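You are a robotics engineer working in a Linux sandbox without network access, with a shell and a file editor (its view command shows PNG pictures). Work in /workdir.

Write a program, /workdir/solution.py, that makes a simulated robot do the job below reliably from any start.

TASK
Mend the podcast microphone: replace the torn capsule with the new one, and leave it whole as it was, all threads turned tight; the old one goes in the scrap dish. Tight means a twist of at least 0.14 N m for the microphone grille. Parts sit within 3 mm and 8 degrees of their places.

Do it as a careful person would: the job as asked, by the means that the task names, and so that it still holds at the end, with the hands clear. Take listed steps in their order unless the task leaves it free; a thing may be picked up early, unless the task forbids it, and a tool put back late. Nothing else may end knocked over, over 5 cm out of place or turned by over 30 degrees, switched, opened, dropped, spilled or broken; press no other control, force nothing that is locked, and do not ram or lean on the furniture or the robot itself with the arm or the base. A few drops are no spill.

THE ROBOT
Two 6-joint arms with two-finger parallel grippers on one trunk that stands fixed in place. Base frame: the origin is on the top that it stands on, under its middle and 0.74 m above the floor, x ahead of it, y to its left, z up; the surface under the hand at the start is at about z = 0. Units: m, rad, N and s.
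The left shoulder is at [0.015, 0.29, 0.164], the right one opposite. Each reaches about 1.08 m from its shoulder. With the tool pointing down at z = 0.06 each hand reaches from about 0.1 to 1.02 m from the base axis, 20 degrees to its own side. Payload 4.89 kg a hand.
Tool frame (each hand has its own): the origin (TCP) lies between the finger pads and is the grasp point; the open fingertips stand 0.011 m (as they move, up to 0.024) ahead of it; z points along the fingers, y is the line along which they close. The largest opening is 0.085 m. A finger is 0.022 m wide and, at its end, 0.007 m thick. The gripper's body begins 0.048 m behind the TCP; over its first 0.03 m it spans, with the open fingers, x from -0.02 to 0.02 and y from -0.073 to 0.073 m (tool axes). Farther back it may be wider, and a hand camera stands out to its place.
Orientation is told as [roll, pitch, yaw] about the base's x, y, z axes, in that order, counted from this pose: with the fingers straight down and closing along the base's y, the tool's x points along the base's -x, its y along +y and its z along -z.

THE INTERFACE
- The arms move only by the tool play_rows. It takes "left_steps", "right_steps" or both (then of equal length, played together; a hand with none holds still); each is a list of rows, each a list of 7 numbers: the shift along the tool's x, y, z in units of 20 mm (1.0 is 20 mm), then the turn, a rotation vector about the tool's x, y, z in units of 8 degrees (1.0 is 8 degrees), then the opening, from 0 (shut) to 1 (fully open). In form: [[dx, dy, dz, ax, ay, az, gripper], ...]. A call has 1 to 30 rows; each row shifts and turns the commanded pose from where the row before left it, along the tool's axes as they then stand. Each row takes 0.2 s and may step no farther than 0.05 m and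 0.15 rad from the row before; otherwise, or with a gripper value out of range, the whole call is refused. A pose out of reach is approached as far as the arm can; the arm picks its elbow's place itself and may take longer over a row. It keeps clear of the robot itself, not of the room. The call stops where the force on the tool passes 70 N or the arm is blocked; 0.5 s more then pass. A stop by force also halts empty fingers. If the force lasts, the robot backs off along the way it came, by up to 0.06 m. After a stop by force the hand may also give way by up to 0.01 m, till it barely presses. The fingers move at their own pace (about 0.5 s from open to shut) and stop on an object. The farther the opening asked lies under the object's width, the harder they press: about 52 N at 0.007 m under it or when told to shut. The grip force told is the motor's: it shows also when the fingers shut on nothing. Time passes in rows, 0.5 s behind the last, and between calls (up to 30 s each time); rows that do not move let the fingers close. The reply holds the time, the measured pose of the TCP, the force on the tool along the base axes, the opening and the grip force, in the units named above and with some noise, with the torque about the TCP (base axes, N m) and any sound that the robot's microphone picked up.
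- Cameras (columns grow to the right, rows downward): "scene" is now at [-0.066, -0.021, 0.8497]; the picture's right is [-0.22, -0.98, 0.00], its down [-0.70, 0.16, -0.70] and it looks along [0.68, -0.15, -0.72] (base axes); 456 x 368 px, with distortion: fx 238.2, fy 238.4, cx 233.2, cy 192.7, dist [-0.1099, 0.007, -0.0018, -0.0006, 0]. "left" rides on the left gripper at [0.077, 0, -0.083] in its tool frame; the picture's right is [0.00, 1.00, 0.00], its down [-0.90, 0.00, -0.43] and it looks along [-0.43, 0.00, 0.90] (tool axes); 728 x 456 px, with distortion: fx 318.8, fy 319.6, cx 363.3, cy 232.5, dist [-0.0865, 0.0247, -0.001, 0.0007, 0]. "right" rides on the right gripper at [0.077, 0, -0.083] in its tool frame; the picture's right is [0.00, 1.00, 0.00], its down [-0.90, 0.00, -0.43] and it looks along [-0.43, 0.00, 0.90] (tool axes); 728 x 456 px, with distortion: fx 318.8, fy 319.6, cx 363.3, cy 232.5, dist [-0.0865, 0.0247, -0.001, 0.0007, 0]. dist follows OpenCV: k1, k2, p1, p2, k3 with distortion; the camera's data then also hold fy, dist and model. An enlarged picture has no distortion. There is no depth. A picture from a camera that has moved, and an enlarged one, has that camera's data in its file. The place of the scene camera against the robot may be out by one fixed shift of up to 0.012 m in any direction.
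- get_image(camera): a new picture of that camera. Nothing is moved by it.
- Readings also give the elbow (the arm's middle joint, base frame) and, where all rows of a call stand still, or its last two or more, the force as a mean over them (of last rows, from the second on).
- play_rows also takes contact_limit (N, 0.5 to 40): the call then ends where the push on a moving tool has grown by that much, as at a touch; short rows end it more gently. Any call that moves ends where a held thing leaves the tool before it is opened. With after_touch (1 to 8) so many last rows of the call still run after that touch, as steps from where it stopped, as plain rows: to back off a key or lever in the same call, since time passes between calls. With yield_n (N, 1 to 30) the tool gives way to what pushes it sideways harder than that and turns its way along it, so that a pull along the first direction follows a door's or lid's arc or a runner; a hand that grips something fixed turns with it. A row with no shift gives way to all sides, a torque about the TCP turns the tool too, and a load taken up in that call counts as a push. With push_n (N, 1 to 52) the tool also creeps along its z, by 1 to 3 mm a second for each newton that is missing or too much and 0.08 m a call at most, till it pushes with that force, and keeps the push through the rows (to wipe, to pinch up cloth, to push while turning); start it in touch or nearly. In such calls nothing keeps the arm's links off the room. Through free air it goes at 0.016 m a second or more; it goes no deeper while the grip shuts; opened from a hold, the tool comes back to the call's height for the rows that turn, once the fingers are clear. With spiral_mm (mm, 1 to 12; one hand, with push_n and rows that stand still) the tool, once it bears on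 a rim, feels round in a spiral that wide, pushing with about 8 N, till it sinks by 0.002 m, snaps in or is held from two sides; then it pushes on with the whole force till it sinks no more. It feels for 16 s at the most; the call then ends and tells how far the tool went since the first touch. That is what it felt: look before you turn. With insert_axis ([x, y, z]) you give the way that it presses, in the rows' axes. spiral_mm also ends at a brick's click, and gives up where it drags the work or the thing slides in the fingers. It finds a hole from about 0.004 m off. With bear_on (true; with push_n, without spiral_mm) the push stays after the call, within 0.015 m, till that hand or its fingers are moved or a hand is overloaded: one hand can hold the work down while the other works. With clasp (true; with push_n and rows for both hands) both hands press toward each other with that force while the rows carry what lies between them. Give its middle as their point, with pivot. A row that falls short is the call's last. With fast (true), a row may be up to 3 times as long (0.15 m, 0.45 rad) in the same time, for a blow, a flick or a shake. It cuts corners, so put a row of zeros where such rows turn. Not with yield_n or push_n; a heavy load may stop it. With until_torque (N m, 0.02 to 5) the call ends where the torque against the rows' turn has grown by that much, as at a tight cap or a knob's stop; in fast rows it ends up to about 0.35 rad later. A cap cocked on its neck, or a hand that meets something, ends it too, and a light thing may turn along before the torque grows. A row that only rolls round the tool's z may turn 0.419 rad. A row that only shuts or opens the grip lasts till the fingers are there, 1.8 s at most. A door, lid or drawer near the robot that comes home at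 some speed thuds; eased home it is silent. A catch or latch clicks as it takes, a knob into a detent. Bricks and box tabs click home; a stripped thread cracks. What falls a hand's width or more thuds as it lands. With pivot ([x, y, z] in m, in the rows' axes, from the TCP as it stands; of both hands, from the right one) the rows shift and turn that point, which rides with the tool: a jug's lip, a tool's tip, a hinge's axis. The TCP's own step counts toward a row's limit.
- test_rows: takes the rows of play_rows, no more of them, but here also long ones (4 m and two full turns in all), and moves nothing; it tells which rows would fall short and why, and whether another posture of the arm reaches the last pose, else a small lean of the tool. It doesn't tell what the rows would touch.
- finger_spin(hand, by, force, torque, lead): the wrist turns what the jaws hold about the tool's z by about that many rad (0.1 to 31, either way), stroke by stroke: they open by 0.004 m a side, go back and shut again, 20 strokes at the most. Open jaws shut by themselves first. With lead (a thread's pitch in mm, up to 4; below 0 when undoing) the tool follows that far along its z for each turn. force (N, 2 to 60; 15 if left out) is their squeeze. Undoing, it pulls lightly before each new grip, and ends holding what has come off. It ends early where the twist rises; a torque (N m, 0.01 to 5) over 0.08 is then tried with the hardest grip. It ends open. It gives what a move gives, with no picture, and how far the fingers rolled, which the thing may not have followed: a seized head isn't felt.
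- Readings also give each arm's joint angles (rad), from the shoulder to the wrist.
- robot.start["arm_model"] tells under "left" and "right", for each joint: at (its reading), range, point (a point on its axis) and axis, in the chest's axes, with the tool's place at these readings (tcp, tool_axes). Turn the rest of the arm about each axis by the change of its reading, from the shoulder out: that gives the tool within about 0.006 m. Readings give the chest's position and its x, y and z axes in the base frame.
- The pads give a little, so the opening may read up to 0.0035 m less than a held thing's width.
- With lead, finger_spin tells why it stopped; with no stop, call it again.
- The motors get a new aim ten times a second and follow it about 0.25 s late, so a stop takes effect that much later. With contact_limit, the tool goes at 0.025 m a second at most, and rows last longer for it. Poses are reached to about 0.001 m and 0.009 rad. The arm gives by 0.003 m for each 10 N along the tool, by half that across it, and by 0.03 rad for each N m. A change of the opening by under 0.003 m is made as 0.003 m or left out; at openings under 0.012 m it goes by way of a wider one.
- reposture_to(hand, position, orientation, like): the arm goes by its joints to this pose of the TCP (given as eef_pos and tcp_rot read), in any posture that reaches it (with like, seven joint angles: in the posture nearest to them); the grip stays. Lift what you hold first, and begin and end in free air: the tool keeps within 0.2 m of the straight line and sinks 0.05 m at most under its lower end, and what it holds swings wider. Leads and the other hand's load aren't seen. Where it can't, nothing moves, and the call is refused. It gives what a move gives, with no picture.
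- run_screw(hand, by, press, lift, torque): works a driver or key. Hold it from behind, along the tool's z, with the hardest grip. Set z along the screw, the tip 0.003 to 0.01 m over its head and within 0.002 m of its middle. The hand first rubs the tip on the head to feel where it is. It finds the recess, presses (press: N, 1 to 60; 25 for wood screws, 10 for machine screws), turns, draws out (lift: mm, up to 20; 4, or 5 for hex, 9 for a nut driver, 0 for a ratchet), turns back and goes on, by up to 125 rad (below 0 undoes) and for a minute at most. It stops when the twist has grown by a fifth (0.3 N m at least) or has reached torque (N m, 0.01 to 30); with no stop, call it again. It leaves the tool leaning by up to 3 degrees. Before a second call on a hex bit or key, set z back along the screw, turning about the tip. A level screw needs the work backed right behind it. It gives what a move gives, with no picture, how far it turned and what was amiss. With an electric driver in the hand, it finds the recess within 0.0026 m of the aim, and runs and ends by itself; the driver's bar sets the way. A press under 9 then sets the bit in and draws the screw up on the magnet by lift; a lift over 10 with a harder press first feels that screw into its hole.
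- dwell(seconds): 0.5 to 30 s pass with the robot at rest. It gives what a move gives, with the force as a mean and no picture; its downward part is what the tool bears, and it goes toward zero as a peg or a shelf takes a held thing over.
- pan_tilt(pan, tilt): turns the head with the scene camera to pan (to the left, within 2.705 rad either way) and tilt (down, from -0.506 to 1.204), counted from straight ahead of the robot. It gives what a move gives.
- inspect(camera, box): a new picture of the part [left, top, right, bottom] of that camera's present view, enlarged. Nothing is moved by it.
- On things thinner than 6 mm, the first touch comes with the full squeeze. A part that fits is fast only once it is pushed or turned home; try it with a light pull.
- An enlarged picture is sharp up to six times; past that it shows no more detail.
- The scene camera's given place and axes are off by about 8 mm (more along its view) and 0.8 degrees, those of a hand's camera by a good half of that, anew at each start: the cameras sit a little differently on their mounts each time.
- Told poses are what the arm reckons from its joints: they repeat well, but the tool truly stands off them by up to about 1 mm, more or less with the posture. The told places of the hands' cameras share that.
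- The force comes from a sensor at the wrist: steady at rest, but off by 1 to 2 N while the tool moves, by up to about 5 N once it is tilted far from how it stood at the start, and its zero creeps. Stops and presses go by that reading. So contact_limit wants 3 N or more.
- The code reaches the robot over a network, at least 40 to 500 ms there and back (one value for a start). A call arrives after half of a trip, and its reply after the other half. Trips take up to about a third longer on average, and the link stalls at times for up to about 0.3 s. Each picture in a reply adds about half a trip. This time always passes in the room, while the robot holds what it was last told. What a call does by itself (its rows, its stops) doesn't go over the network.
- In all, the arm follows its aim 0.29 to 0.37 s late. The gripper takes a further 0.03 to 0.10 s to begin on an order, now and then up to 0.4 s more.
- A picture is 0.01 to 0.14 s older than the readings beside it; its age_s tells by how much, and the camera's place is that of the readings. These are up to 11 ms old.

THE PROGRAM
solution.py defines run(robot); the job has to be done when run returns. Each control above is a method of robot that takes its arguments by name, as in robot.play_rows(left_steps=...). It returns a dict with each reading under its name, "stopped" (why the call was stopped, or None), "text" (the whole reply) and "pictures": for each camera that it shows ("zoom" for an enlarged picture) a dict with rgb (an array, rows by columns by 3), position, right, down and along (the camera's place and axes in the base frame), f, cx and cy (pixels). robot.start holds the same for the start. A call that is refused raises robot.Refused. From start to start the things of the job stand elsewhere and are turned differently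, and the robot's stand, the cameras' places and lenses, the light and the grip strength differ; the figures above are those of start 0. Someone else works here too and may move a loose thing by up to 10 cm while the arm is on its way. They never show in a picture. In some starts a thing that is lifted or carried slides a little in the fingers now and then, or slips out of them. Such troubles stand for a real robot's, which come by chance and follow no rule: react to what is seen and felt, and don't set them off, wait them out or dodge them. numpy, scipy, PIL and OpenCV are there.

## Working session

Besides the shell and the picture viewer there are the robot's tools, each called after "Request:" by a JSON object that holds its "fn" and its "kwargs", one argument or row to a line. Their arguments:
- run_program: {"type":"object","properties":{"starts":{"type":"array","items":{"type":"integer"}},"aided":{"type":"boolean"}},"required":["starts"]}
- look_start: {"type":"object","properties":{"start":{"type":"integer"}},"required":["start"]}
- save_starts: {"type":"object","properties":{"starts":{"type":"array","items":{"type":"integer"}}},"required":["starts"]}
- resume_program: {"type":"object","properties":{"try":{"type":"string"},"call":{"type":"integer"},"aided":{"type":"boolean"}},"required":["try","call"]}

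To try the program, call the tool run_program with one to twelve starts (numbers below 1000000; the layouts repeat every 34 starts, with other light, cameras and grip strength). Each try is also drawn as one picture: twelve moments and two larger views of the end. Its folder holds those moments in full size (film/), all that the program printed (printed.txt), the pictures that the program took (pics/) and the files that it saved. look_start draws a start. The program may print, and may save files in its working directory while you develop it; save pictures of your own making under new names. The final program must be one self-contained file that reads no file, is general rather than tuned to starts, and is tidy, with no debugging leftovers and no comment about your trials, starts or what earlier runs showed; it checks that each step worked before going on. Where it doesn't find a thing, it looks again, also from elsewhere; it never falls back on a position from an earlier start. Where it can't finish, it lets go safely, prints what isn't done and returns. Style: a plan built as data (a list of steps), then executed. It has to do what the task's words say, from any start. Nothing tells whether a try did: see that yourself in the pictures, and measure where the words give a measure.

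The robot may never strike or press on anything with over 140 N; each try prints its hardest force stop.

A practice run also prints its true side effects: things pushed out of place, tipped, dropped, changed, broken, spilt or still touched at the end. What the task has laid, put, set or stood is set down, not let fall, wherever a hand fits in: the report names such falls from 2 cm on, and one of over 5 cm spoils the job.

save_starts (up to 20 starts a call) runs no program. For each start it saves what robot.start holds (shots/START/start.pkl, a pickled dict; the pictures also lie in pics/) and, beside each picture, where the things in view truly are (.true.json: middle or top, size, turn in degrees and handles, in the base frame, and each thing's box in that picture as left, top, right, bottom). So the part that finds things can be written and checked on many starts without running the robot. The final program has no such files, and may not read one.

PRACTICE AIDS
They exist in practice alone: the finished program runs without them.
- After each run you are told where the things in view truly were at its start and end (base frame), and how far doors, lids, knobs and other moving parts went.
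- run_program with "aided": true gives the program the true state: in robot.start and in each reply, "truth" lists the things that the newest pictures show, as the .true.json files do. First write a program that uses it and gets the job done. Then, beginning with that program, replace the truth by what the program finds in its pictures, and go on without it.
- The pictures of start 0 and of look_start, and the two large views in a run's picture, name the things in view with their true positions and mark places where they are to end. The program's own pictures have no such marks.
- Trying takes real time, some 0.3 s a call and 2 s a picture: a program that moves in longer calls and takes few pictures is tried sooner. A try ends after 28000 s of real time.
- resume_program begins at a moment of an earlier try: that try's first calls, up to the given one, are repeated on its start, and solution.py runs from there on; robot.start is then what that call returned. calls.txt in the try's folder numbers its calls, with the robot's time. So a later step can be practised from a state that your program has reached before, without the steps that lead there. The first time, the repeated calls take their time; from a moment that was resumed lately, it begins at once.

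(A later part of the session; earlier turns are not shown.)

```bash
cd /workdir; cat src/20_things.py src/30_arm.py
```

```text
# ---------------------------------------------------------------- the things of the job

MAT = 0.010            # height of the mat that everything stands on
HOLDER_SEAT = 0.013    # of the new capsule's foot over its holder's
DISH_FLOOR = 0.014
PITCH = 0.001          # of the grille's thread

# Where a thing is: not known, down on the mat, in the hand, somehow on the microphone, made fast there, in the dish.
ASTRAY, DOWN, HELD, ON, FITTED, SCRAPPED = 'astray', 'down', 'held', 'on', 'fitted', 'scrapped'

MIC_SHAPE = [
    Lathe((65, 0, 1), (65, 9.1, 1), (64, 11.5, 0), (11, 11.6, 0), (10.6, 23.8, 0), (16.3, 29.2, 1), (23.7, 42.6, 1),
          (23.7, 103, 1), (23.7, 109.8, 1), (20, 110, 1), (20, 118, 1), (16, 118.2, 1), (16, 127, 0), (14.8, 128, 0)),
    Block((-2.7, -6.2, 128), (2.7, 6.2, 128)),
]
CAPSULE_SHAPE = [
    Raised(Lathe((12.3, -6, 1), (14.3, -4, 0), (14.3, 4, 0), (12.3, 6, 1)), 28.5 * MM, spin(90 * DEG * LEFT)),
    Block((-6, -9.8, 9), (6, 9.8, 15.3)),
    Block((-2.5, -5.8, 0.3), (2.5, 5.8, 9)),
]
SCREEN_SHAPE = [Lathe((18.9, 0, 1), (18.9, 4.7, 1), (18.9, 46.9, 0), (17, 50, 1))]
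GRILLE_SHAPE = [Lathe((23.7, 0, 1), (23.7, 14.3, 1), (23.7, 60, 0), (21, 66, 1))]
FOAM_SHAPE = [Lathe((28.6, 0, 1), (30, 4, 0), (30, 52, 0), (29.4, 55.2, 0), (27.3, 59.4, 0), (22.3, 63.2, 0),
                    (18.4, 64, 0))]
DISH_SHAPE = [Block((-39.5, -54.5, 2), (39.5, 54.5, 22))]
HOLDER_SHAPE = [Block((-15, -20, 0), (15, 20, 22))]

# seat: of its foot over the microphone's; hold: of the grasped point over its foot; ahead: of that point before
# the TCP; opening and squeeze: of the fingers; lean: of the hand that fits it; bay: to the left, where it is parked
CAPSULE = dict(shape=CAPSULE_SHAPE, radius=0.0145, height=0.043, plain=0.38, seat=0.119, hold=0.0285, ahead=0.011,
               opening=0.044, squeeze=0.0, keyed=True)
PARTS = {
    'torn capsule': CAPSULE,
    'new capsule': dict(CAPSULE, lean=30 * DEG),
    'pop screen': dict(shape=SCREEN_SHAPE, radius=0.019, height=0.050, seat=0.118, hold=0.038,
                       opening=0.056, squeeze=0.034, bay=0.105),
    'grille': dict(shape=GRILLE_SHAPE, radius=0.024, height=0.066, seat=0.110, hold=0.044,
                   opening=0.062, squeeze=0.042, bay=0.0),
    'foam': dict(shape=FOAM_SHAPE, radius=0.030, height=0.064, seat=0.122, hold=0.031,
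                 opening=0.076, squeeze=0.0563, bay=-0.105),
}


class Thing(Body):
    """A body of the scene. It counts as seen where its outline agrees with a picture better than plain."""

    def __init__(self, name, shape, radius, height, plain=0.5, turns=STRAIGHT):
        super().__init__(shape, (*WORKPLACE, MAT), radius=radius, height=height)
        self.name, self.plain, self.turns, self.state = name, plain, turns, ASTRAY

    @property
    def top(self):
        return self.position[2] + self.height

    def stances(self):
        """The ways to rest on the mat, each as the height of the middle, the axes and the turns to try."""
        return [(MAT + self.height / 2, spin(heading(self.axes) * UP), self.turns)]


class Part(Thing):
    """Something that goes on the microphone, with the way to hold it."""

    def __init__(self, name, seat, hold, opening, squeeze, ahead=0.0, lean=0.0, bay=0.0, keyed=False, **looks):
        super().__init__(name, **looks)
        self.seat, self.hold, self.ahead, self.bay = seat, hold, ahead, bay
        self.opening, self.squeeze, self.lean, self.keyed = opening, squeeze, lean, keyed
        self.rest = None

    def stances(self):
        lying = MAT + (0.006 if self.keyed else self.radius), spin(90 * DEG * LEFT), turns_about(UP, range(0, 360, 15))
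        return [lying] if self.keyed else [(MAT + self.height / 2, np.eye(3), STRAIGHT), lying]

    def grasp_point(self, axes):
        """Where the TCP of a tool with these axes has to be."""
        return self.position + self.hold * self.axes[:, 2] - self.ahead * axes[:, 2]


class Microphone(Thing):
    """The microphone with the parts that are known to sit on it."""

    def __init__(self, stack):
        super().__init__('microphone', MIC_SHAPE, radius=0.065, height=0.128)
        self.dress(stack)

    def dress(self, stack):
        self.stack = stack
        self.solids = MIC_SHAPE + [Raised(solid, part.seat) for part in stack for solid in part.solids]
        self.height = max([0.128] + [part.seat + part.height for part in stack])

    def strip(self, part):
        """From now on the part is a body of its own."""
        if part in self.stack:
            self.dress([each for each in self.stack if each is not part])
            part.position, part.axes = self.seat_of(part), self.axes

    def seat_of(self, part):
        return self.position + part.seat * UP

    def at(self, x=0.0, y=0.0, z=0.0):
        """The point so far ahead and to the left of the axis, at height z."""
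        return self.position * FLAT + (x, y, z)


# ---------------------------------------------------------------- moving

FULL_OPENING = 0.085
ROW_SHIFT, ROW_TURN = 0.020, 8 * DEG      # the units of a row
PALM = Block((-22, -75, -150), (22, 75, -40))
CAMERA = Block((55, -30, -110), (100, 30, -65))


def fingers(width):
    inner = width / 2 / MM - 1
    return [Block((-12, y, -50), (12, y + 18, 22)) for y in (inner, -inner - 18)] + \
           [Block((-16, y, -50), (16, y + 34, -12)) for y in (inner + 6, -inner - 40)]


class Arm:
    """One arm, moved by poses in the base frame, with its gripper and camera."""

    def __init__(self, robot, side, readings):
        self.robot, self.side, self.readings = robot, side, readings
        self.aim = self.position, self.axes
        self.opening = min(self.width, FULL_OPENING)
        self.load = self.load_pose = None
        self.zero_push = self.zero_twist = 0.0
        self.mount = Body()
        self.lens = robot.start['pictures'][side]
        self.lens_place = (self.lens['position'] - self.position) @ self.axes
        self.lens_axes = np.array([self.lens[name] for name in ('right', 'down', 'along')]) @ self.axes

    def read(self, name):
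        return np.array(self.readings[f'{self.side}_{name}'])

    @property
    def position(self):
        return self.read('eef_pos')

    @property
    def axes(self):
        return Rotation.from_euler('xyz', self.read('tcp_rot')).as_matrix() @ pointing()

    @property
    def width(self):
        return float(self.read('gripper_width'))

    @property
    def gripping(self):
        return self.read('gripper_force') > 0.4 and self.width > 0.008

    @property
    def push(self):
        """The upward force on the tool, after a call that ended at rest."""
        name = 'mean force' if f'{self.side}_mean force' in self.readings else 'contact_force'
        return self.read(name)[2] - self.zero_push

    @property
    def twist(self):
        return self.read('torque')[2] - self.zero_twist

    def wrist(self, axes):
        """How far the wrist is rolled from the middle of its range when the tool has these axes."""
        return wrapped(heading(axes) - self.read('joint angles')[0])

    def gripper(self):
        """Fingers and palm, as far as they hide things."""
        return Body([PALM, *fingers(self.width)], self.position, self.axes)

    def picture(self, point=None, radius=None):
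        """An undistorted picture of a ball round the point, or of all that the camera sees."""
        size = np.array(self.lens['rgb'].shape[1::-1])
        box = [0, 0, *size]
        if point is not None:
            x, y, depth = self.lens_axes @ ((point - self.position) @ self.axes - self.lens_place)
            ray = np.array([x, y]) / max(depth, 0.03)
            middle = self.lens['f'] * ray / (1 - self.lens['dist'][0] * ray @ ray) + (self.lens['cx'], self.lens['cy'])
            half = size / 2 * min(2 * self.lens['f'] * radius / max(depth, 0.03) / size[1], 1)
            middle = np.clip(middle, half, size - half)
            box = [*(middle - half), *(middle + half)]
        return self.robot.inspect(camera=self.side, box=[int(edge) for edge in box])['pictures']['zoom']

    def play(self, poses, rest=0, **options):
        """Run through the poses and rest for some rows. Returns why the arm stopped early, if it did."""
        poses = [*poses] + [poses[-1] if poses else self.aim] * rest
        for first in range(0, len(poses), 30):
            chain = [self.aim] + poses[first:first + 30]
            rows = [np.r_[(b - a) @ a_axes / ROW_SHIFT, Rotation.from_matrix(a_axes.T @ b_axes).as_rotvec() / ROW_TURN,
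                          self.opening / FULL_OPENING].round(6).tolist()
                    for (a, a_axes), (b, b_axes) in zip(chain, chain[1:])]
            reply = self.robot.play_rows(**{f'{self.side}_steps': rows}, **options)
            self.readings.update(reply)
            self.aim = (self.position, self.axes) if reply['stopped'] else chain[-1]
            if self.load:
                self.load.position = self.position + self.axes @ self.load_pose[0]
                self.load.axes = self.axes @ self.load_pose[1]
            if reply['stopped']:
                return reply['stopped']
        return None

    def line(self, position, axes, step):
        """Poses on the straight way to this one, along which the wrist stays in its range."""
        start, start_axes = self.aim
        turn = self.wrist(axes) - self.wrist(start_axes)
        lean = Rotation.from_matrix(spin(-turn * UP) @ axes @ start_axes.T).as_rotvec()
        rows = max(np.linalg.norm(position - start) / step, (abs(turn) + np.linalg.norm(lean)) / 0.145, 1)
        return [(start + share * (position - start), spin(share * turn * UP) @ spin(share * lean) @ start_axes)
                for share in np.linspace(0, 1, int(np.ceil(rows - 1e-6)) + 1)[1:]]

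    def move(self, position=None, axes=None, step=0.04, rest=0, **options):
        """Go straight to a pose. Returns why the arm stopped short of it, if it did."""
        position = self.aim[0] if position is None else position
        axes = self.aim[1] if axes is None else axes
        for _ in range(4):
            stop = self.play(self.line(position, axes, step), rest, **options)
            if self.load and not self.gripping:
                raise Setback(f'the {self.load.name} has left the fingers')
            if not stop or 'left the tool' not in stop:
                break
        return stop

    def shift(self, height, **options):
        return self.move(self.aim[0] + height * UP, **options)

    def go(self, position=None, axes=None, **options):
        """Move through free air."""
        if self.move(position, axes, **options):
            raise Setback(f'the {self.side} hand met something on its way')

    def settle(self, position, axes=None, **options):
        """Go to a pose, come to rest and take out what the readings show to be missing."""
        axes = self.aim[1] if axes is None else axes
        self.go(position, axes, rest=1, **options)
        missing = np.linalg.norm(self.position - position)
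        if missing > 0.02:
            self.aim = self.position, self.axes
            raise Setback(f'the {self.side} hand cannot reach its place')
        if missing > 0.5 * MM or Rotation.from_matrix(self.axes @ axes.T).magnitude() > 0.006:
            self.aim = self.position, self.axes
            self.go(position, axes, rest=1)

    def roll(self, angle, pitch=0.0, step=0.4, **options):
        """Roll the downward hand to the left, and follow a thread of this pitch."""
        position, axes = self.aim
        angles = np.linspace(0, angle, int(abs(angle) / step) + 2)[1:]
        return self.play([(position - each / (2 * np.pi) * pitch * axes[:, 2], axes @ spin(-each * UP))
                          for each in angles], **options)

    def roll_to(self, wrist, **options):
        return self.roll(wrist - self.wrist(self.aim[1]), **options)

    def tare(self):
        self.play([], rest=2)
        self.zero_push += self.push
        self.zero_twist += self.twist

    def strain(self, height):
        """Aim that much higher and tell the upward force on the tool."""
        self.shift(height, rest=2)
        return self.push

    def finds_fast(self):
        """Whether what the fingers grip withstands a light pull. If not, it stays a little lifted."""
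        start = self.aim[0]
        fast = any(self.strain(1.2 * MM) < -3 for _ in range(4))
        if fast:
            self.move(start)
        return fast

    def lower(self, foot, limit):
        """Lower the load till it touches or its foot is just under this height. Tells how far over it it stayed."""
        for _ in range(2):
            self.shift(foot - 0.004 - self.load.position[2], step=0.005, contact_limit=limit)
            if self.load.position[2] < foot + 0.005:
                break
        return self.load.position[2] - foot

    def grip(self, opening):
        self.opening = opening
        self.play([], rest=1)

    def take(self, part):
        """From now on the part rides with the tool as it stands."""
        self.load, part.state = part, HELD
        self.load_pose = (part.position - self.position) @ self.axes, self.axes.T @ part.axes

    def leave(self, state):
        """The load rides with the tool no longer."""
        self.load.state, self.load = state, None

    def pose_for(self, position, axes):
        """The tool's pose that gives its load this one."""
        tool = axes @ self.load_pose[1].T
        return position - tool @ self.load_pose[0], tool

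    def righted(self):
        """The axes of the load when it is upright and the hand faces ahead."""
        axes = upright(self.load.axes)
        return spin(-heading(axes @ self.load_pose[1].T) * UP) @ axes
```

```bash
cd /workdir; cat src/40_bench.py
```

```text
# ---------------------------------------------------------------- keeping track of things

ON_A_LEVEL = (5 * MM, 5 * MM, 0, 0, 0, 0.1)                       # spreads of shift and turn in a fit
IN_THE_AIR = (3 * MM, 3 * MM, 3 * MM, 2 * DEG, 3 * DEG, 2 * DEG)
UNCALIBRATED = (4 * MM, 4 * MM, 4 * MM, 0.008, 0.008, 0.008)
DRIFTING = (1 * MM, 1 * MM, 0, 0, 0, 0)
LOOKOUT = 0.34                                                    # height from which the mat is searched
WATCHING = pointing(-90 * DEG, 55 * DEG)                          # gives the helper's camera a level view


class Bench:
    """The two arms, and what they know about the things."""

    def __init__(self, robot):
        readings = dict(robot.start)
        self.hand, self.helper = Arm(robot, 'right', readings), Arm(robot, 'left', readings)
        self.things = {name: Part(name, **data) for name, data in PARTS.items()}
        self.mic = Microphone([self.things[name] for name in ('torn capsule', 'pop screen', 'grille', 'foam')])
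        for part in self.mic.stack:
            part.state = ON
        self.dish = Thing('dish', DISH_SHAPE, radius=0.068, height=0.022, turns=turns_about(UP, range(0, 180, 15)))
        self.holder = Thing('holder', HOLDER_SHAPE, radius=0.025, height=0.022, plain=0.33)
        self.things.update({thing.name: thing for thing in (self.mic, self.dish, self.holder)})
        self.border = np.array([[0, 0, -1.0]])
        self.steadying = False

    def standing(self, but=None):
        return [thing for thing in self.things.values() if thing.state == DOWN and thing is not but]

    def view(self, arm, point=None, radius=None):
        solid = [thing for thing in self.things.values()
                 if thing.state != ASTRAY and thing is not self.dish and thing not in self.mic.stack]
        return View(arm.picture(point, radius), arm.mount, [self.hand.gripper(), self.helper.gripper(), *solid])

    # room

    def trace_mat(self, view):
        """Take the mat's border from the patch of its colour round the microphone."""
        cells = self.mic.position + grid((0.35, 0.5, 0), 0.01)[0]
        red, _, blue = view.colours(cells)
        near = abs(apart(cells, self.mic.position) - 0.1) < 0.02
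        mat = (blue - red > np.nanmedian((blue - red)[near]) / 4).reshape(70, 100).astype(np.uint8)
        patches = cv2.connectedComponents(cv2.morphologyEx(mat, cv2.MORPH_OPEN, np.ones((5, 5))))[1].ravel()
        if not patches[near].any():
            raise Setback('the mat is not to be seen')
        patch = np.bincount(patches[near & (patches > 0)]).argmax()
        self.border = ConvexHull(cells[patches == patch, :2]).equations

    def room(self, points, but):
        """How far these places on the mat are from its border and from the things on it."""
        inside = -(points[:, :2] @ self.border[:, :2].T + self.border[:, 2]).max(1)
        return np.min([inside] + [apart(points, thing.middle) - thing.radius for thing in self.standing(but)], axis=0)

    def free_spot(self, part):
        spots = self.mic.position + grid((0.25, 0.25, 0), 0.01)[0]
        cramped = np.maximum(part.radius + 0.04 - self.room(spots, part), 0)
        return spots[np.argmin(apart(spots, self.mic.at(-0.14, part.bay)) + 10 * cramped)]

    def clearance(self, position, axes, opening, but):
        """How close a hand in this pose comes to the things on the mat, counted up to 15 mm."""
        hull = np.vstack([block.edges(None, 0.01)[0] for block in (PALM, CAMERA, *fingers(opening))])
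        points = position + hull @ axes.T
        return min([0.015] + [np.maximum(apart(points, thing.middle) - thing.radius, points[:, 2] - thing.top).min()
                              for thing in self.standing(but)])

    # ways

    def safe_height(self):
        """The lowest height at which the hand and its load pass over the microphone."""
        hang = self.hand.position[2] - self.hand.load.position[2] if self.hand.load else 0
        return max([thing.top for thing in self.things.values() if thing.state in (ON, DOWN)], default=0.2) \
            + 0.025 + max(hang, 0.025)

    def travel(self, position, axes):
        """Take the hand up, across and down to a pose."""
        hand = self.hand
        if apart(position, hand.aim[0]) > 0.02:
            height = max(self.safe_height(), position[2])
            if hand.aim[0][2] < height - 0.005:
                hand.go(hand.aim[0] * FLAT + height * UP, step=0.03)
            if position[2] < height - 0.005:
                hand.go(position * FLAT + height * UP, axes, step=0.03)
        hand.settle(position, axes, step=0.03)

    def hover(self, point, axes):
        self.travel(point * FLAT + self.safe_height() * UP, axes)

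    def watch(self):
        """The helper looks at the top of the microphone from the left."""
        place = self.mic.at(0, 0.25, 0.165) - WATCHING @ self.helper.lens_place
        if np.linalg.norm(place - self.helper.aim[0]) > 0.012:
            self.helper.opening = FULL_OPENING
            self.helper.go(place, WATCHING, rest=1)

    def stand_by(self):
        place = self.mic.at(0.05, 0.40, 0.36)
        if np.linalg.norm(place - self.helper.aim[0]) > 0.05:
            self.helper.go(place, pointing(-90 * DEG))

    def make_way(self, point):
        if point[1] > self.mic.position[1] + 0.03:
            self.stand_by()

    def steady(self):
        """The helper grips the microphone's body and presses it down."""
        helper, body = self.helper, self.mic.at(z=0.08)
        axes = max((pointing(yaw * DEG, 55 * DEG) for yaw in (-80, -65, -95, -50, -110, -125)),
                   key=lambda axes: self.clearance(body, axes, 0.07, self.mic))
        place = body - 0.005 * axes[:, 2] * FLAT
        self.watch()
        helper.opening = 0.07
        helper.go(place - 0.07 * axes[:, 2], axes)
        self.steadying = True
        helper.go(place, step=0.005, contact_limit=10)
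        helper.grip(0.0)
        if abs(helper.width - 0.047) > 0.005:
            raise Setback('the helper has missed the microphone')
        helper.shift(-0.002)

    def let_go(self):
        if self.steadying:
            helper, self.steadying = self.helper, False
            helper.grip(0.075)
            helper.go(helper.aim[0] - 0.07 * helper.aim[1][:, 2])
            self.watch()

    # looking

    def confirm(self, view, thing, span=0.012, turns=STRAIGHT):
        """Whether the thing shows close to its last place. If so, its pose is brought up to date."""
        before = thing.position, thing.axes
        view.search(thing, span * FLAT, turns)
        fit([view], [thing], {thing: ON_A_LEVEL})
        if view.agreement(thing)[0] > thing.plain:
            return True
        thing.position, thing.axes = before
        return False

    def discover(self, view, thing, spans):
        """Whether the thing shows clearly, standing or lying, within the spans round its last place."""
        before, middle, found = (thing.position, thing.axes), thing.middle, []
        for height, axes, turns in thing.stances():
            thing.place(middle * FLAT + height * UP, axes)
            view.search(thing, spans, turns, lambda points: self.room(points, thing) > 0.005)
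            fit([view], [thing], {thing: ON_A_LEVEL})
            found.append((view.agreement(thing)[0] * view.faces(thing), thing.position, thing.axes))
        score, *pose = max(found, key=lambda each: each[0])
        thing.position, thing.axes = pose if score > thing.plain + 0.1 else before
        return score > thing.plain + 0.1

    def review(self):
        """Follow the larger loose things that should be in sight but have been moved."""
        view = self.view(self.hand)
        for thing in self.standing(self.holder):
            if thing.radius > 0.015 and view.faces(thing) and not self.confirm(view, thing):
                self.discover(view, thing, 0.12 * FLAT)

    def find(self, thing):
        """Search the whole mat, from one lookout after the other. Returns the view that shows the thing."""
        self.stand_by()
        for x, y in ((-0.08, 0), (-0.08, -0.12), (-0.08, 0.12), (-0.02, 0)):
            self.travel(self.mic.at(x, y, LOOKOUT), pointing())
            view = self.view(self.hand)
            if (thing.state == DOWN and self.confirm(view, thing)) or self.discover(view, thing, (0.3, 0.45, 0)):
                thing.state = DOWN
                return view
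        raise Setback(f'the {thing.name} is not to be seen')

    def sight_mic(self, axes):
        """Hover over the microphone and measure its place and its turn afresh."""
        mic = self.mic
        for _ in range(4):
            place = mic.position
            self.hover(place, axes)
            view = self.view(self.hand, mic.at(z=0.115), 0.075)
            if not self.confirm(view, mic):
                self.find(mic)
            elif apart(place, mic.position) < 0.005:
                break
        else:
            raise Setback('the microphone does not stay in its place')
        if all(part.keyed for part in mic.stack):
            view = self.view(self.hand, mic.at(z=mic.top - 0.012), 0.04)
            key = Body(mic.solids[1:], mic.position, mic.axes, height=2 * mic.height)
            view.screens.remove(mic)
            view.search(key, 0 * UP, turns_about(UP, range(-60, 61, 5)))
            mic.axes = key.axes
            fit([view], [mic], {mic: ON_A_LEVEL})

    def measure(self, part, slack):
        """Both cameras measure a part on or over the microphone, within slack of its height. Tells how well it shows."""
        mic, mount = self.mic, self.helper.mount
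        point = (part.position + mic.at(z=mic.top)) / 2
        radius = part.radius + 0.015 + slack + abs(part.position[2] - point[2])
        own, side = (self.view(arm, point, radius) for arm in (self.hand, self.helper))
        side.search(part, (0.008, 0, slack), turns_about(LEFT, (0, -5, 5, -10, 10)))
        fit([own, side], [mic, part], {mic: ON_A_LEVEL, part: IN_THE_AIR, mount: DRIFTING})
        if self.hand.load is part:
            self.hand.take(part)
        if max(own.agreement(mic)[0], side.agreement(mic)[0]) < 0.3:
            raise Setback('the microphone is not in its place')
        return max(own.agreement(part)[0], side.agreement(part)[0])

    def calibrate(self):
        """The microphone, seen from above and from three sides, shows how the cameras sit on their mounts."""
        hand, mic = self.hand, self.mic
        place, views, places = mic.position, [], []
        hand.mount, self.helper.mount = Body(), Body()
        for height, yaw in ((0.33, 0), (0.25, -120), (0.25, 120), (0.25, 0)):
            hand.settle(mic.at(z=height), hand.aim[1])
            hand.roll(yaw * DEG - heading(hand.aim[1]), rest=1)
            views.append(self.view(hand, mic.at(z=0.12), 0.08))
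            views[-1].search(mic, 0.025 * FLAT)
            places.append(mic.position)
            mic.position = place
        mic.position = np.mean(places[1:], axis=0)
        hand.mount.position = views[-1].axes @ (places[-1] - mic.position)
        fit(views, [mic], {mic: ON_A_LEVEL, hand.mount: UNCALIBRATED}, FAR)
        self.watch()
        views.append(self.view(self.helper, mic.at(z=0.11), 0.105))
        place = mic.position
        views[-1].search(mic, (0.02, 0, 0.02))
        self.helper.mount.position, mic.position = views[-1].axes @ (mic.position - place), place
        fit(views[-1:], [mic], {self.helper.mount: UNCALIBRATED})
        if min(view.agreement(mic)[0] for view in views) < mic.plain:
            raise Setback('the views of the microphone do not agree')
```

```bash
cd /workdir; cat src/45_skills.py src/50_plan.py
```

```text
# ---------------------------------------------------------------- the skills

SWING = 2.7            # how far the wrist rolls either way in screwing
TIPPING = pointing(115 * DEG, -30 * DEG)      # of the hand at the dish, with the arm well off the table
TIGHT = 0.26           # N m, well over what the grille needs


def survey(bench, mic):
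    view = bench.find(mic)
    try:
        bench.calibrate()
        bench.trace_mat(view)
    except Setback:
        mic.state = ASTRAY
        raise


def find_spare(bench, capsule):
    holder = bench.holder
    holder.solids = HOLDER_SHAPE + [Raised(solid, HOLDER_SEAT) for solid in capsule.solids]
    bench.find(holder)
    holder.solids = HOLDER_SHAPE
    capsule.position, capsule.axes, capsule.state = holder.position + HOLDER_SEAT * UP, holder.axes, DOWN


def seek(bench, part):
    """Look for a part: on the microphone or in the dish if it was last there, else where it stood, then anywhere."""
    hand, mic, dish = bench.hand, bench.mic, bench.dish
    if apart(part.position, mic.position) < 0.04:
        part.position, part.axes, part.state = mic.seat_of(part) + 0.02 * UP, mic.axes, ON
        hand.opening = FULL_OPENING
        bench.hover(mic.position, pointing())
        bench.watch()
        if bench.measure(part, 0.025) > part.plain:
            return
    if part.name == 'torn capsule' and apart(part.position, dish.position) < dish.radius:
        floor = dish.position * FLAT + DISH_FLOOR * UP
        bench.travel(floor + 0.11 * UP, TIPPING)
        view = bench.view(hand, floor, 0.06)
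        _, lying, turns = part.stances()[0]
        part.place(floor + 0.006 * UP, lying)
        if bench.confirm(view, part, 0.035, turns):
            part.state = SCRAPPED
            return
    part.state = ASTRAY
    if part.rest:
        (part.position, part.axes), part.state = part.rest, DOWN
    bench.find(part)


def grasp(bench, part, axes, squeeze):
    """Go down over the part and close the fingers on it."""
    hand = bench.hand
    hand.opening = part.opening
    hand.go(part.grasp_point(axes), axes, step=0.005, contact_limit=8)
    bench.mic.strip(part)
    hand.grip(squeeze)
    if not hand.gripping or abs(hand.width - 2 * part.radius) > 0.008:
        raise Setback(f'the fingers have missed the {part.name}')


def reach_for(bench, part, axes):
    """Hover over a part on the microphone, with the part's pose known."""
    bench.hand.opening = part.opening
    if part in bench.mic.stack:
        bench.sight_mic(axes)
        part.position, part.axes = bench.mic.seat_of(part), bench.mic.axes
    else:
        bench.hover(part.position, axes)


def lift_clear(bench, part, slack=0.01):
    """Raise a part that has come free, and see that it hangs over the microphone."""
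    hand, mic = bench.hand, bench.mic
    hand.take(part)
    bench.let_go()
    hand.go(hand.aim[0] + (mic.top + 0.01 + slack - part.position[2]) * UP, step=0.012, rest=1)
    bench.watch()
    bench.measure(part, slack)
    if part.position[2] < mic.top:
        raise Setback(f'the {part.name} is not clear of the microphone')


def pull_off(bench, foam):
    """Squeezed foam clings to the grille and slides in the fingers; it is off when the squeeze fades."""
    hand, axes = bench.hand, pointing(90 * DEG)
    reach_for(bench, foam, axes)
    bench.steady()
    grasp(bench, foam, axes, 0.053)
    for height in [0.021] * 2 + [0.01] * 6:
        hand.shift(height, step=0.0055)
        if hand.read('gripper_force') < 4:
            break
    hand.grip(0.044)
    foam.position = foam.position * FLAT + (bench.mic.top + 0.005) * UP
    lift_clear(bench, foam, 0.02)
    foam.position, foam.axes = hand.position * FLAT + foam.position[2] * UP, np.eye(3)
    hand.take(foam)


def unscrew(bench, grille):
    hand = bench.hand
    reach_for(bench, grille, pointing())
    hand.roll_to(-SWING)
    hand.tare()
    grasp(bench, grille, hand.aim[1], grille.squeeze)
    for _ in range(8):
        hand.roll_to(SWING, pitch=PITCH)
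        if not hand.finds_fast():
            break
        hand.grip(grille.opening)
        hand.roll_to(-SWING)
        hand.grip(grille.squeeze)
    else:
        raise Setback('the grille does not come off')
    grille.position = hand.position - grille.hold * UP
    lift_clear(bench, grille)
    hand.roll_to(hand.wrist(pointing()))


def lift_off(bench, screen):
    reach_for(bench, screen, pointing())
    grasp(bench, screen, pointing(), screen.squeeze)
    lift_clear(bench, screen)


def unplug(bench, capsule):
    hand = bench.hand
    reach_for(bench, capsule, pointing())
    bench.steady()
    reach_for(bench, capsule, pointing())
    hand.tare()
    grasp(bench, capsule, pointing(heading(capsule.axes)), capsule.squeeze)
    hand.take(capsule)
    for pull in range(16):
        if (hand.strain(0.004) > -3 and pull > 1) or hand.push < -60:
            break
    if hand.push < -3:
        hand.leave(ON)
        raise Setback(f'the {capsule.name} does not come out')
    hand.shift(0.015)
    bench.let_go()


def park(bench, part):
    """Stand the part on a free spot of the mat."""
    hand, spot = bench.hand, bench.free_spot(part)
    for _ in range(3):
        bench.make_way(spot)
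        bench.hover(*hand.pose_for(spot, hand.righted()))
        bench.review()
        before, spot = spot, bench.free_spot(part)
        if apart(before, spot) < 0.025:
            break
    bench.travel(*hand.pose_for(spot + 0.03 * UP, hand.righted()))
    if hand.lower(MAT, 3) > 0.009:
        raise Setback(f'something is in the way of the {part.name}')
    part.position = part.position * FLAT + MAT * UP
    part.rest = part.position, part.axes
    hand.leave(DOWN)
    hand.grip(part.opening)
    hand.go(hand.aim[0] + 0.07 * UP, rest=1)
    if not bench.confirm(bench.view(hand, part.middle, part.height), part):
        raise Setback(f'the {part.name} does not stand where it was put')


def pick_up(bench, part):
    hand = bench.hand
    hand.opening = part.opening
    bench.make_way(part.position)
    axes = pointing(heading(part.axes) if part.keyed else 0, part.lean)
    bench.hover(part.grasp_point(axes) - 0.06 * axes[:, 2], axes)
    bench.review()
    if part.tilt > 30 * DEG:
        raise Setback(f'the {part.name} has fallen over')
    if not part.keyed:
        axes = max((pointing(yaw * DEG) for yaw in sorted(range(-90, 91, 15), key=abs)),
                   key=lambda axes: bench.clearance(part.grasp_point(axes), axes, part.opening, part))
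    bench.make_way(part.position)
    bench.travel(part.grasp_point(axes) - 0.06 * axes[:, 2], axes)
    if not bench.confirm(bench.view(hand, part.middle, 0.8 * part.height), part):
        raise Setback(f'the {part.name} is not where it was')
    part.rest = part.position, part.axes
    grasp(bench, part, axes, part.squeeze)
    hand.take(part)
    hand.go(hand.aim[0] + 0.02 * UP, step=0.01)


def scrap(bench, capsule):
    """Lay the capsule in the dish. The hand leans, so that the capsule has not far to tip."""
    hand, dish, axes = bench.hand, bench.dish, TIPPING
    offset = axes @ ((capsule.middle - hand.position) @ hand.axes)
    for _ in range(4):
        place = dish.position
        bench.make_way(place)
        bench.hover(place - offset, axes)
        if not bench.confirm(bench.view(hand, place, 0.09), dish):
            bench.find(dish)
        elif apart(place, dish.position) < 0.01:
            break
    else:
        raise Setback('the dish does not stay in its place')
    floor = dish.position * FLAT + DISH_FLOOR * UP
    bench.travel(floor + 0.05 * UP - offset, axes)
    for _ in range(2):
        hand.move(floor - offset, step=0.005, contact_limit=3)
        if capsule.middle[2] < DISH_FLOOR + 0.026:
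            break
    else:
        raise Setback('something is in the way in the dish')
    hand.leave(ASTRAY)
    hand.grip(0.038)
    hand.go(hand.aim[0] - 0.02 * axes[:, 2] + 0.02 * UP)


def line_up(bench, part):
    """Bring the held part straight over the microphone's top."""
    hand, mic = bench.hand, bench.mic
    bench.sight_mic(hand.pose_for(part.position, hand.righted())[1])
    bench.watch()
    for gap in (0.02, 0.006, 0.006, 0.006, 0.006):
        hand.settle(*hand.pose_for(mic.at(z=mic.top + gap), mic.axes if part.keyed else hand.righted()), step=0.02)
        bench.measure(part, gap / 2)
        if gap < 0.01 and apart(part.position, mic.position) < 0.6 * MM and part.tilt < 1.5 * DEG:
            return
    if apart(part.position, mic.position) > 1.5 * MM:
        raise Setback(f'the {part.name} does not line up')


def set_on(bench, part, limit, leeway):
    """Lower the held part onto the microphone, to within the leeway of its seat."""
    line_up(bench, part)
    bench.hand.tare()
    if bench.hand.lower(bench.mic.seat_of(part)[2], limit) > leeway:
        raise Setback(f'the {part.name} does not go on')


def off_seat(bench, part):
    """Let go of the part, and tell how far the cameras see it from its seat."""
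    hand, mic = bench.hand, bench.mic
    hand.grip(part.opening)
    hand.go(hand.aim[0] - 0.02 * hand.aim[1][:, 2])
    hand.settle(mic.seat_of(part) + (part.height + 0.05) * UP, pointing())
    part.position, part.axes = mic.seat_of(part) + 0.01 * UP, mic.axes
    if bench.measure(part, 0.015) < part.plain or part.tilt > 5 * DEG:
        raise Setback(f'the {part.name} does not sit straight')
    return np.linalg.norm(part.position - mic.seat_of(part))


def sign_off(bench, part, miss):
    if miss > 0.002:
        raise Setback(f'the {part.name} sits {miss / MM:.1f} mm from its place')
    bench.mic.dress(bench.mic.stack + [part])
    part.state = FITTED


def plug_in(bench, capsule):
    hand = bench.hand
    set_on(bench, capsule, 5, 0.0055)
    for _ in range(16):
        if hand.strain(-0.003) > 48 or 'snap' in str(hand.readings.get('heard')):
            break
    hand.move(hand.aim[0] * FLAT + (hand.position[2] + 0.001) * UP)
    if not hand.finds_fast():
        raise Setback('the new capsule has not snapped in')
    hand.leave(ON)
    sign_off(bench, capsule, off_seat(bench, capsule))


def put_on(bench, screen):
    set_on(bench, screen, 4, 0.005)
    bench.hand.leave(ON)
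    sign_off(bench, screen, off_seat(bench, screen))


def screw_on(bench, grille):
    hand = bench.hand
    set_on(bench, grille, 4, 0.008)
    hand.leave(ON)
    centre = bench.mic.seat_of(grille) + (grille.hold + 0.002) * UP

    def regrip():
        hand.grip(grille.opening)
        hand.roll_to(SWING)
        hand.settle(centre, pointing(heading(hand.aim[1])))
        hand.tare()
        hand.grip(0.041)

    for _ in range(10):
        regrip()
        hand.shift(-0.005, step=0.002, contact_limit=4)
        if hand.roll_to(-SWING, pitch=PITCH, step=0.3, until_torque=0.1):
            regrip()
            if any(not hand.roll(-0.05, rest=2) and hand.twist > TIGHT for _ in range(20)):
                break
    else:
        raise Setback('the grille does not get tight')
    sign_off(bench, grille, off_seat(bench, grille))


def slide_on(bench, foam):
    """Foam goes on straight only from a light grip; once well on, it is let go and pushed home from the top."""
    hand, mic = bench.hand, bench.mic
    if hand.opening < foam.squeeze:
        return park(bench, foam)
    line_up(bench, foam)
    hand.leave(ON)
    hand.shift(-0.04, step=0.005, contact_limit=14)
    miss = off_seat(bench, foam)
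    if miss > 0.002:
        hand.grip(0.022)
        hand.move(mic.at(z=mic.seat_of(foam)[2] + foam.height + 0.018), step=0.005, contact_limit=10)
        miss = off_seat(bench, foam)
    return sign_off(bench, foam, miss)


def recover(bench, thing):
    """Get the hands free after a setback; what is still in the fingers stays there."""
    hand = bench.hand
    if hand.load and not hand.gripping:
        hand.grip(max(hand.opening - 0.004, 0))
        if not hand.gripping:
            hand.leave(ASTRAY)
    if hand.load and hand.shift(0.02, step=0.003, contact_limit=8):
        hand.leave(ASTRAY)
    if not hand.load:
        hand.grip(min(max(hand.width + 0.014, hand.opening), FULL_OPENING))
        if isinstance(thing, Part) and thing not in bench.mic.stack:
            thing.state = ASTRAY
    hand.move(hand.aim[0] * FLAT + max(hand.aim[0][2], bench.safe_height(), 0.26) * UP, step=0.02)
    bench.let_go()


def withdraw(bench):
    """Set down what the hand still holds, and take both hands away."""
    hand = bench.hand
    if hand.load:
        bench.hover(bench.free_spot(hand.load), hand.aim[1])
        hand.lower(MAT - 0.02, 3)
        hand.leave(DOWN)
        hand.grip(min(hand.width + 0.014, FULL_OPENING))
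    hand.move(hand.aim[0] * FLAT + LOOKOUT * UP)
    bench.stand_by()


# ---------------------------------------------------------------- the plan

# A step brings a thing into its goal state; ways names the skill that goes on from each other state.
Step = namedtuple('Step', 'text thing goal ways')

PLAN = [
    Step('find the microphone', 'microphone', DOWN, {ASTRAY: survey}),
    Step('find the scrap dish', 'dish', DOWN, {ASTRAY: Bench.find}),
    Step('find the new capsule', 'new capsule', DOWN, {ASTRAY: find_spare}),
    Step('take off the foam', 'foam', DOWN, {ON: pull_off, HELD: park, ASTRAY: seek}),
    Step('take off the grille', 'grille', DOWN, {ON: unscrew, HELD: park, ASTRAY: seek}),
    Step('take off the pop screen', 'pop screen', DOWN, {ON: lift_off, HELD: park, ASTRAY: seek}),
    Step('scrap the torn capsule', 'torn capsule', SCRAPPED, {ON: unplug, HELD: scrap, DOWN: pick_up, ASTRAY: seek}),
    Step('plug in the new capsule', 'new capsule', FITTED, {DOWN: pick_up, HELD: plug_in, ON: unplug, ASTRAY: seek}),
    Step('put on the pop screen', 'pop screen', FITTED, {DOWN: pick_up, HELD: put_on, ON: lift_off, ASTRAY: seek}),
    Step('screw on the grille', 'grille', FITTED, {DOWN: pick_up, HELD: screw_on, ON: unscrew, ASTRAY: seek}),
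    Step('put on the foam', 'foam', FITTED, {DOWN: pick_up, HELD: slide_on, ON: pull_off, ASTRAY: seek}),
]
PATIENCE = 16          # skills tried in one step before the job is given up


def carry_out(bench, step, errors):
    """Tells whether the step's goal was reached."""
    thing = bench.things[step.thing]
    for _ in range(PATIENCE):
        if thing.state == step.goal:
            break
        try:
            step.ways[thing.state](bench, thing)
        except errors as setback:
            print(f'Setback in the step "{step.text}": {setback}.')
            with suppress(*errors):
                recover(bench, thing)
    return thing.state == step.goal


def run(robot):
    bench, errors = Bench(robot), (Setback, robot.Refused)
    left_over = list(itertools.dropwhile(lambda step: carry_out(bench, step, errors), PLAN))
    with suppress(*errors):
        withdraw(bench)
    print('Not done: ' + '; '.join(step.text for step in left_over) + '.' if left_over else 'The microphone is mended.')
```

```bash
cd /workdir; cat dev/build.sh dev/rec.py dev/replay.py dev/rp.sh dev/ov.py dev/ed.py; cat /tmp/fake.py; ls runs | tail -30
```

```text
#!/bin/bash
# build.sh [extra dev files]: without arguments the final program
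cd /workdir; cat src/*.py "$@" > solution.py; python3 -m py_compile solution.py && wc -l solution.py; rm -rf __pycache__


# ---- dev wrapper
import pickle, traceback
class Recorder:
    def __init__(s, robot): s.robot, s.start, s.Refused, s.calls = robot, robot.start, robot.Refused, []
    def __getattr__(s, name):
        def call(**k):
            try: r = getattr(s.robot, name)(**k)
            except s.Refused as e:
                s.calls.append((name, k, str(e))); raise
            q = dict(r); q['pictures'] = {c: {**p, 'rgb': cv2.imencode('.png', p['rgb'])[1]} for c, p in (r.get('pictures') or {}).items()}
            s.calls.append((name, k, q)); return r
        return call
real_run = run
def run(robot):
    rec = Recorder(robot)
    try: real_run(rec)
    except Exception: print(traceback.format_exc()[-900:])
    finally: pickle.dump((robot.start, rec.calls), open('rec.pkl', 'wb'))
"""replay.py RUN [cur]: replays a recorded try with logging into /tmp/log_RUN.txt; overlays in /tmp/ov_RUN.pkl"""
import sys, pickle, cv2, numpy as np, glob, time, builtins
run=sys.argv[1]; cur='cur' in sys.argv[2:]
start,calls=pickle.load(open(f'/workdir/runs/{run}/rec.pkl','rb'))
src=''.join(open(f).read() for f in sorted(glob.glob('/workdir/src/*.py'))) if cur else open(f'/workdir/runs/{run}/solution.py').read().split('# ---- dev wrapper')[0]
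LOG=open(f'/tmp/log_{run}.txt','w'); np.set_printoptions(precision=1,suppress=True,linewidth=220,floatmode='fixed')
def log(*a): builtins.print(*a,file=LOG)
G={'print':lambda *a: log('!!',*a)}; exec(compile(src,'sol','exec'),G)
NAME={'torn capsule':'torn capsule','new capsule':'new capsule','pop screen':'inner pop screen','grille':'microphone grille','foam':'foam windscreen','microphone':'podcast microphone','dish':'scrap dish'}
truth={}; OV=[]; last=[start]
class End(BaseException): pass
class Robot:
    class Refused(Exception): pass
    def __init__(s): s.start=start; s.i=0
    def __getattr__(s,name):
        def call(**k):
            if s.i>=len(calls): raise End
            n,kk,r=calls[s.i]; s.i+=1
            if n!=name: log('DIVERGED',s.i,n,name); raise End
            if isinstance(r,str): log('REFUSED',r); raise s.Refused(r)
            r=dict(r); r['pictures']={c:{**p,'rgb':cv2.imdecode(p['rgb'],1)} for c,p in r['pictures'].items()}
            for t in r.get('truth') or []:
                if 'centre' in t: truth[t['name']]=t
            if name=='play_rows':
                h='left' if 'left_steps' in k else 'right'; last[0]=r
                log(f"   . #{s.i} t{r['time']} {h[0]} n{len(k[h+'_steps'])}",r[h+'_eef_pos'],r[h+'_tcp_rot'],'F',r.get(h+'_mean force',r[h+'_contact_force']),'Tz',r[h+'_torque'][2],'w',r[h+'_gripper_width'],'g',r[h+'_gripper_force'],r.get('heard') or '',(r['stopped'] or '')[11:75])
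            return r
        return call
def err(b):
    t=truth.get(NAME.get(getattr(b,'name',''),''))
    if not t: return str(b.position*1e3)
    c=b.middle if b.name!='microphone' else b.position+[0,0,0.064]
    return f"err {(c-t['centre'])*1e3} yaw {G['heading'](b.axes)/G['DEG']:.1f}/{t['yaw']-90:.0f} tilt {b.tilt/G['DEG']:.1f}/{t['tilt']}"
def draw(view,bodies,tag):
    im=(255*(view.rgb/255.)**0.7).astype(np.uint8)
    for b in bodies:
        l,n=view.outline(b,5)
        for u,v in view.project(l@b.axes.T+b.position):
            if abs(u)<5000 and abs(v)<5000: cv2.circle(im,(int(round(u*16)),int(round(v*16))),18,(0,255,0),-1,cv2.LINE_AA,4)
    OV.append((f'{len(OV)} {tag}',cv2.imencode('.jpg',im)[1])); return len(OV)-1
fit0=G['fit']
def fit(views,bodies,freedom,*a,**k):
    fit0(views,bodies,freedom,*a,**k); who=sys._getframe(1).f_code.co_name; who=sys._getframe(2).f_code.co_name if who=='seen' else who
    ids=[draw(v,bodies,who+' '+getattr(bodies[-1],'name','')) for v in views]
    log(f'  > {who} ov{ids}',' | '.join(f"{getattr(b,'name','?')} ag {[round(float(v.agreement(b)[0]),2) for v in views]} {err(b)}" for b in bodies),*[f'mount {m.position*1e3}' for m in freedom if not m.solids])
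G['fit']=fit
def wrap(f):
    def g(bench,thing):
        t=time.process_time(); log(f'== {f.__name__} {thing.name} t{last[0]["time"]}'); return f(bench,thing)
    return g
for st in G['PLAN']:
    for k in st.ways: st.ways[k]=wrap(st.ways[k])
t0=time.time()
try: G['run'](Robot())
except End: log('END OF RECORD')
except Exception:
    import traceback; log(traceback.format_exc())
log('cpu',round(time.time()-t0)); LOG.close(); pickle.dump(OV,open(f'/tmp/ov_{run}.pkl','wb'))
#!/bin/bash
cd /workdir; ls runs | grep "^$1" | OMP_NUM_THREADS=1 OPENBLAS_NUM_THREADS=1 xargs -P2 -I{} python3 dev/replay.py {} $2
"""ov.py RUN ids... [-c cols] [-w width]: sheet of overlays -> /tmp/s.png"""
import sys; sys.path.insert(0,'/workdir/dev')
from data import *
a=sys.argv[1:]; opt={'-c':4,'-w':480}
for k in opt:
    if k in a: i=a.index(k); opt[k]=int(a[i+1]); del a[i:i+2]
items=[]
for x in a:
    if 'start' in x: OV=pickle.load(open(f'/tmp/ov_{x}.pkl','rb')); continue
    ids=range(int(x.split('-')[0]),min(int(x.split('-')[-1])+1,len(OV)))
    items+=[(OV[i][0],cv2.imdecode(OV[i][1],1)) for i in ids]
sheet(items,'/tmp/s.png',cols=opt['-c'],w=opt['-w'],h=opt['-w']*456//728+1)
def sub(f, *pairs):
    p='/workdir/src/'+f; s=open(p).read()
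    for a,b in zip(pairs[::2],pairs[1::2]):
        assert s.count(a)==1,(s.count(a),a)
        s=s.replace(a,b)
    open(p,'w').write(s)
def between(f,a,b,new):
    p='/workdir/src/'+f; s=open(p).read()
    assert s.count(a)==1,(s.count(a),a)
    i=s.index(a); j=s.index(b,i+len(a)) if b else len(s)
    open(p,'w').write(s[:i]+new+s[j:])
# dry test: kinematic fake robot with a constant picture, to catch crashes
import pickle, numpy as np
from scipy.spatial.transform import Rotation as R
exec(open('/workdir/solution.py').read().split('# ---- dev wrapper')[0])
class Fake:
    class Refused(Exception): pass
    def __init__(s):
        s.start=pickle.load(open('/workdir/shots/4/start.pkl','rb')); s.r={k:v for k,v in s.start.items() if k!='pictures'}; s.n=0
    def play_rows(s,**k):
        h='left' if 'left_steps' in k else 'right'; p=np.array(s.r[h+'_eef_pos']); A=R.from_euler('xyz',s.r[h+'_tcp_rot']).as_matrix()@pointing()
        assert 1<=len(k[h+'_steps'])<=30
        for row in k[h+'_steps']:
            row=np.array(row); assert np.linalg.norm(row[:3])*.02<=.05
            t=np.linalg.norm(row[3:6])*8*DEG; assert t<=.15 or (t<=.419 and np.abs(row[3:5]).max()<1e-5),row
            p=p+A@row[:3]*.02; A=A@spin(row[3:6]*8*DEG)
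        s.r[h+'_eef_pos']=p.tolist(); s.r[h+'_tcp_rot']=R.from_matrix(A@pointing().T).as_euler('xyz').tolist(); s.r[h+'_gripper_width']=row[6]*.085; s.n+=1
        return dict(s.r)
    def inspect(s,camera,box): return {'pictures':{'zoom':s.start['pictures'][camera]}}
f=Fake(); PATIENCE=2; run(f); print(f.n)
014_start23
014_start24
014_start4
014_start5
014_start6
014_start7
014_start8
014_start9
015_start23
016_start23
017_start23
018_start6
019_start0
019_start10
019_start11
019_start12
019_start24
019_start4
019_start40
019_start5
019_start57
019_start7
019_start8
019_start9
020_start4
021_start4
022_start12
022_start23
022_start4
022_start6
```

```bash
cd /workdir; cat dev/vz.py dev/data.py; ls /tmp/log_* ; ls runs/022_start4; du -sh runs
```

```text
import sys, glob, time; sys.path.insert(0,'/workdir/dev')
from data import *
for f in ('00_head','10_vision','20_things'): exec(open(f'/workdir/src/{f}.py').read())
np.set_printoptions(precision=2,suppress=True,linewidth=200)
RUNS=['019_start%d'%i for i in (0,4,5,7,8,9,10,11,12,24,40,57)]+['018_start6']
def draw(view, bodies, scale=1.0, spacing=4):
    im=cv2.resize(view.rgb,None,fx=scale,fy=scale,interpolation=cv2.INTER_CUBIC)
    im=(255*(im/255.)**0.7).astype(np.uint8)
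    for b in bodies:
        l,n=view.outline(b,spacing)
        for u,v in (view.project(l@b.axes.T+b.position)+0.5)*scale-0.5:
            if abs(u)<5000 and abs(v)<5000: cv2.circle(im,(int(round(u*16)),int(round(v*16))),12,(0,255,0),-1,cv2.LINE_AA,4)
    return im
def undist(p):
    if 'dist' not in p or p['dist'] is None: return p
    K=np.array([[p['f'],0,p['cx']],[0,p['fy'],p['cy']],[0,0,1]]); K2=K.copy(); K2[1,1]=p['f']
    return {**p,'rgb':cv2.undistort(p['rgb'],K,np.array(p['dist']),None,K2),'dist':None}
def grippers(s):
    out=[]
    for pos,rot,w in s['tools'].values():
        inner=w/2/MM-1
        out.append(Body([Block((-12,y,-50),(12,y+23,22)) for y in (inner,-inner-23)]+[Block((-22,-75,-150),(22,75,-40))],pos,rot))
    return out
def parts(): return {n:Part(n,**d) for n,d in PARTS.items()}
NAME={'torn capsule':'torn capsule','new capsule':'new capsule','pop screen':'inner pop screen','grille':'microphone grille','foam':'foam windscreen'}
import pickle, cv2, numpy as np
def load(run):
    S = pickle.load(open(f'/workdir/runs/{run}/shots.pkl', 'rb'))
    for s in S:
        if s['pic']['rgb'].ndim < 3: s['pic']['rgb'] = cv2.imdecode(s['pic']['rgb'], 1)
    return S
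def sheet(items, out, cols=4, w=480, h=300, rot=True):
    rows = (len(items) + cols - 1) // cols; im = np.zeros((rows * h, cols * w, 3), np.uint8)
    for k, (tag, rgb) in enumerate(items):
        f = min(w / rgb.shape[1], h / rgb.shape[0]); r = cv2.resize(rgb, None, fx=f, fy=f, interpolation=cv2.INTER_AREA)[:h, :w]
        if rot: r = np.ascontiguousarray(r[::-1, ::-1])
        cv2.putText(r, tag, (3, 14), 0, 0.45, (255, 255, 0), 1)
        y, x = k // cols * h, k % cols * w; im[y:y + r.shape[0], x:x + r.shape[1]] = r
    cv2.imwrite(out, im[..., ::-1])
/tmp/log_021_start4.txt
/tmp/log_022_start12.txt
/tmp/log_022_start23.txt
/tmp/log_022_start4.txt
/tmp/log_022_start6.txt
calls.txt
film
film.png
pics
printed.txt
rec.pkl
solution.py
1.7G	runs
```

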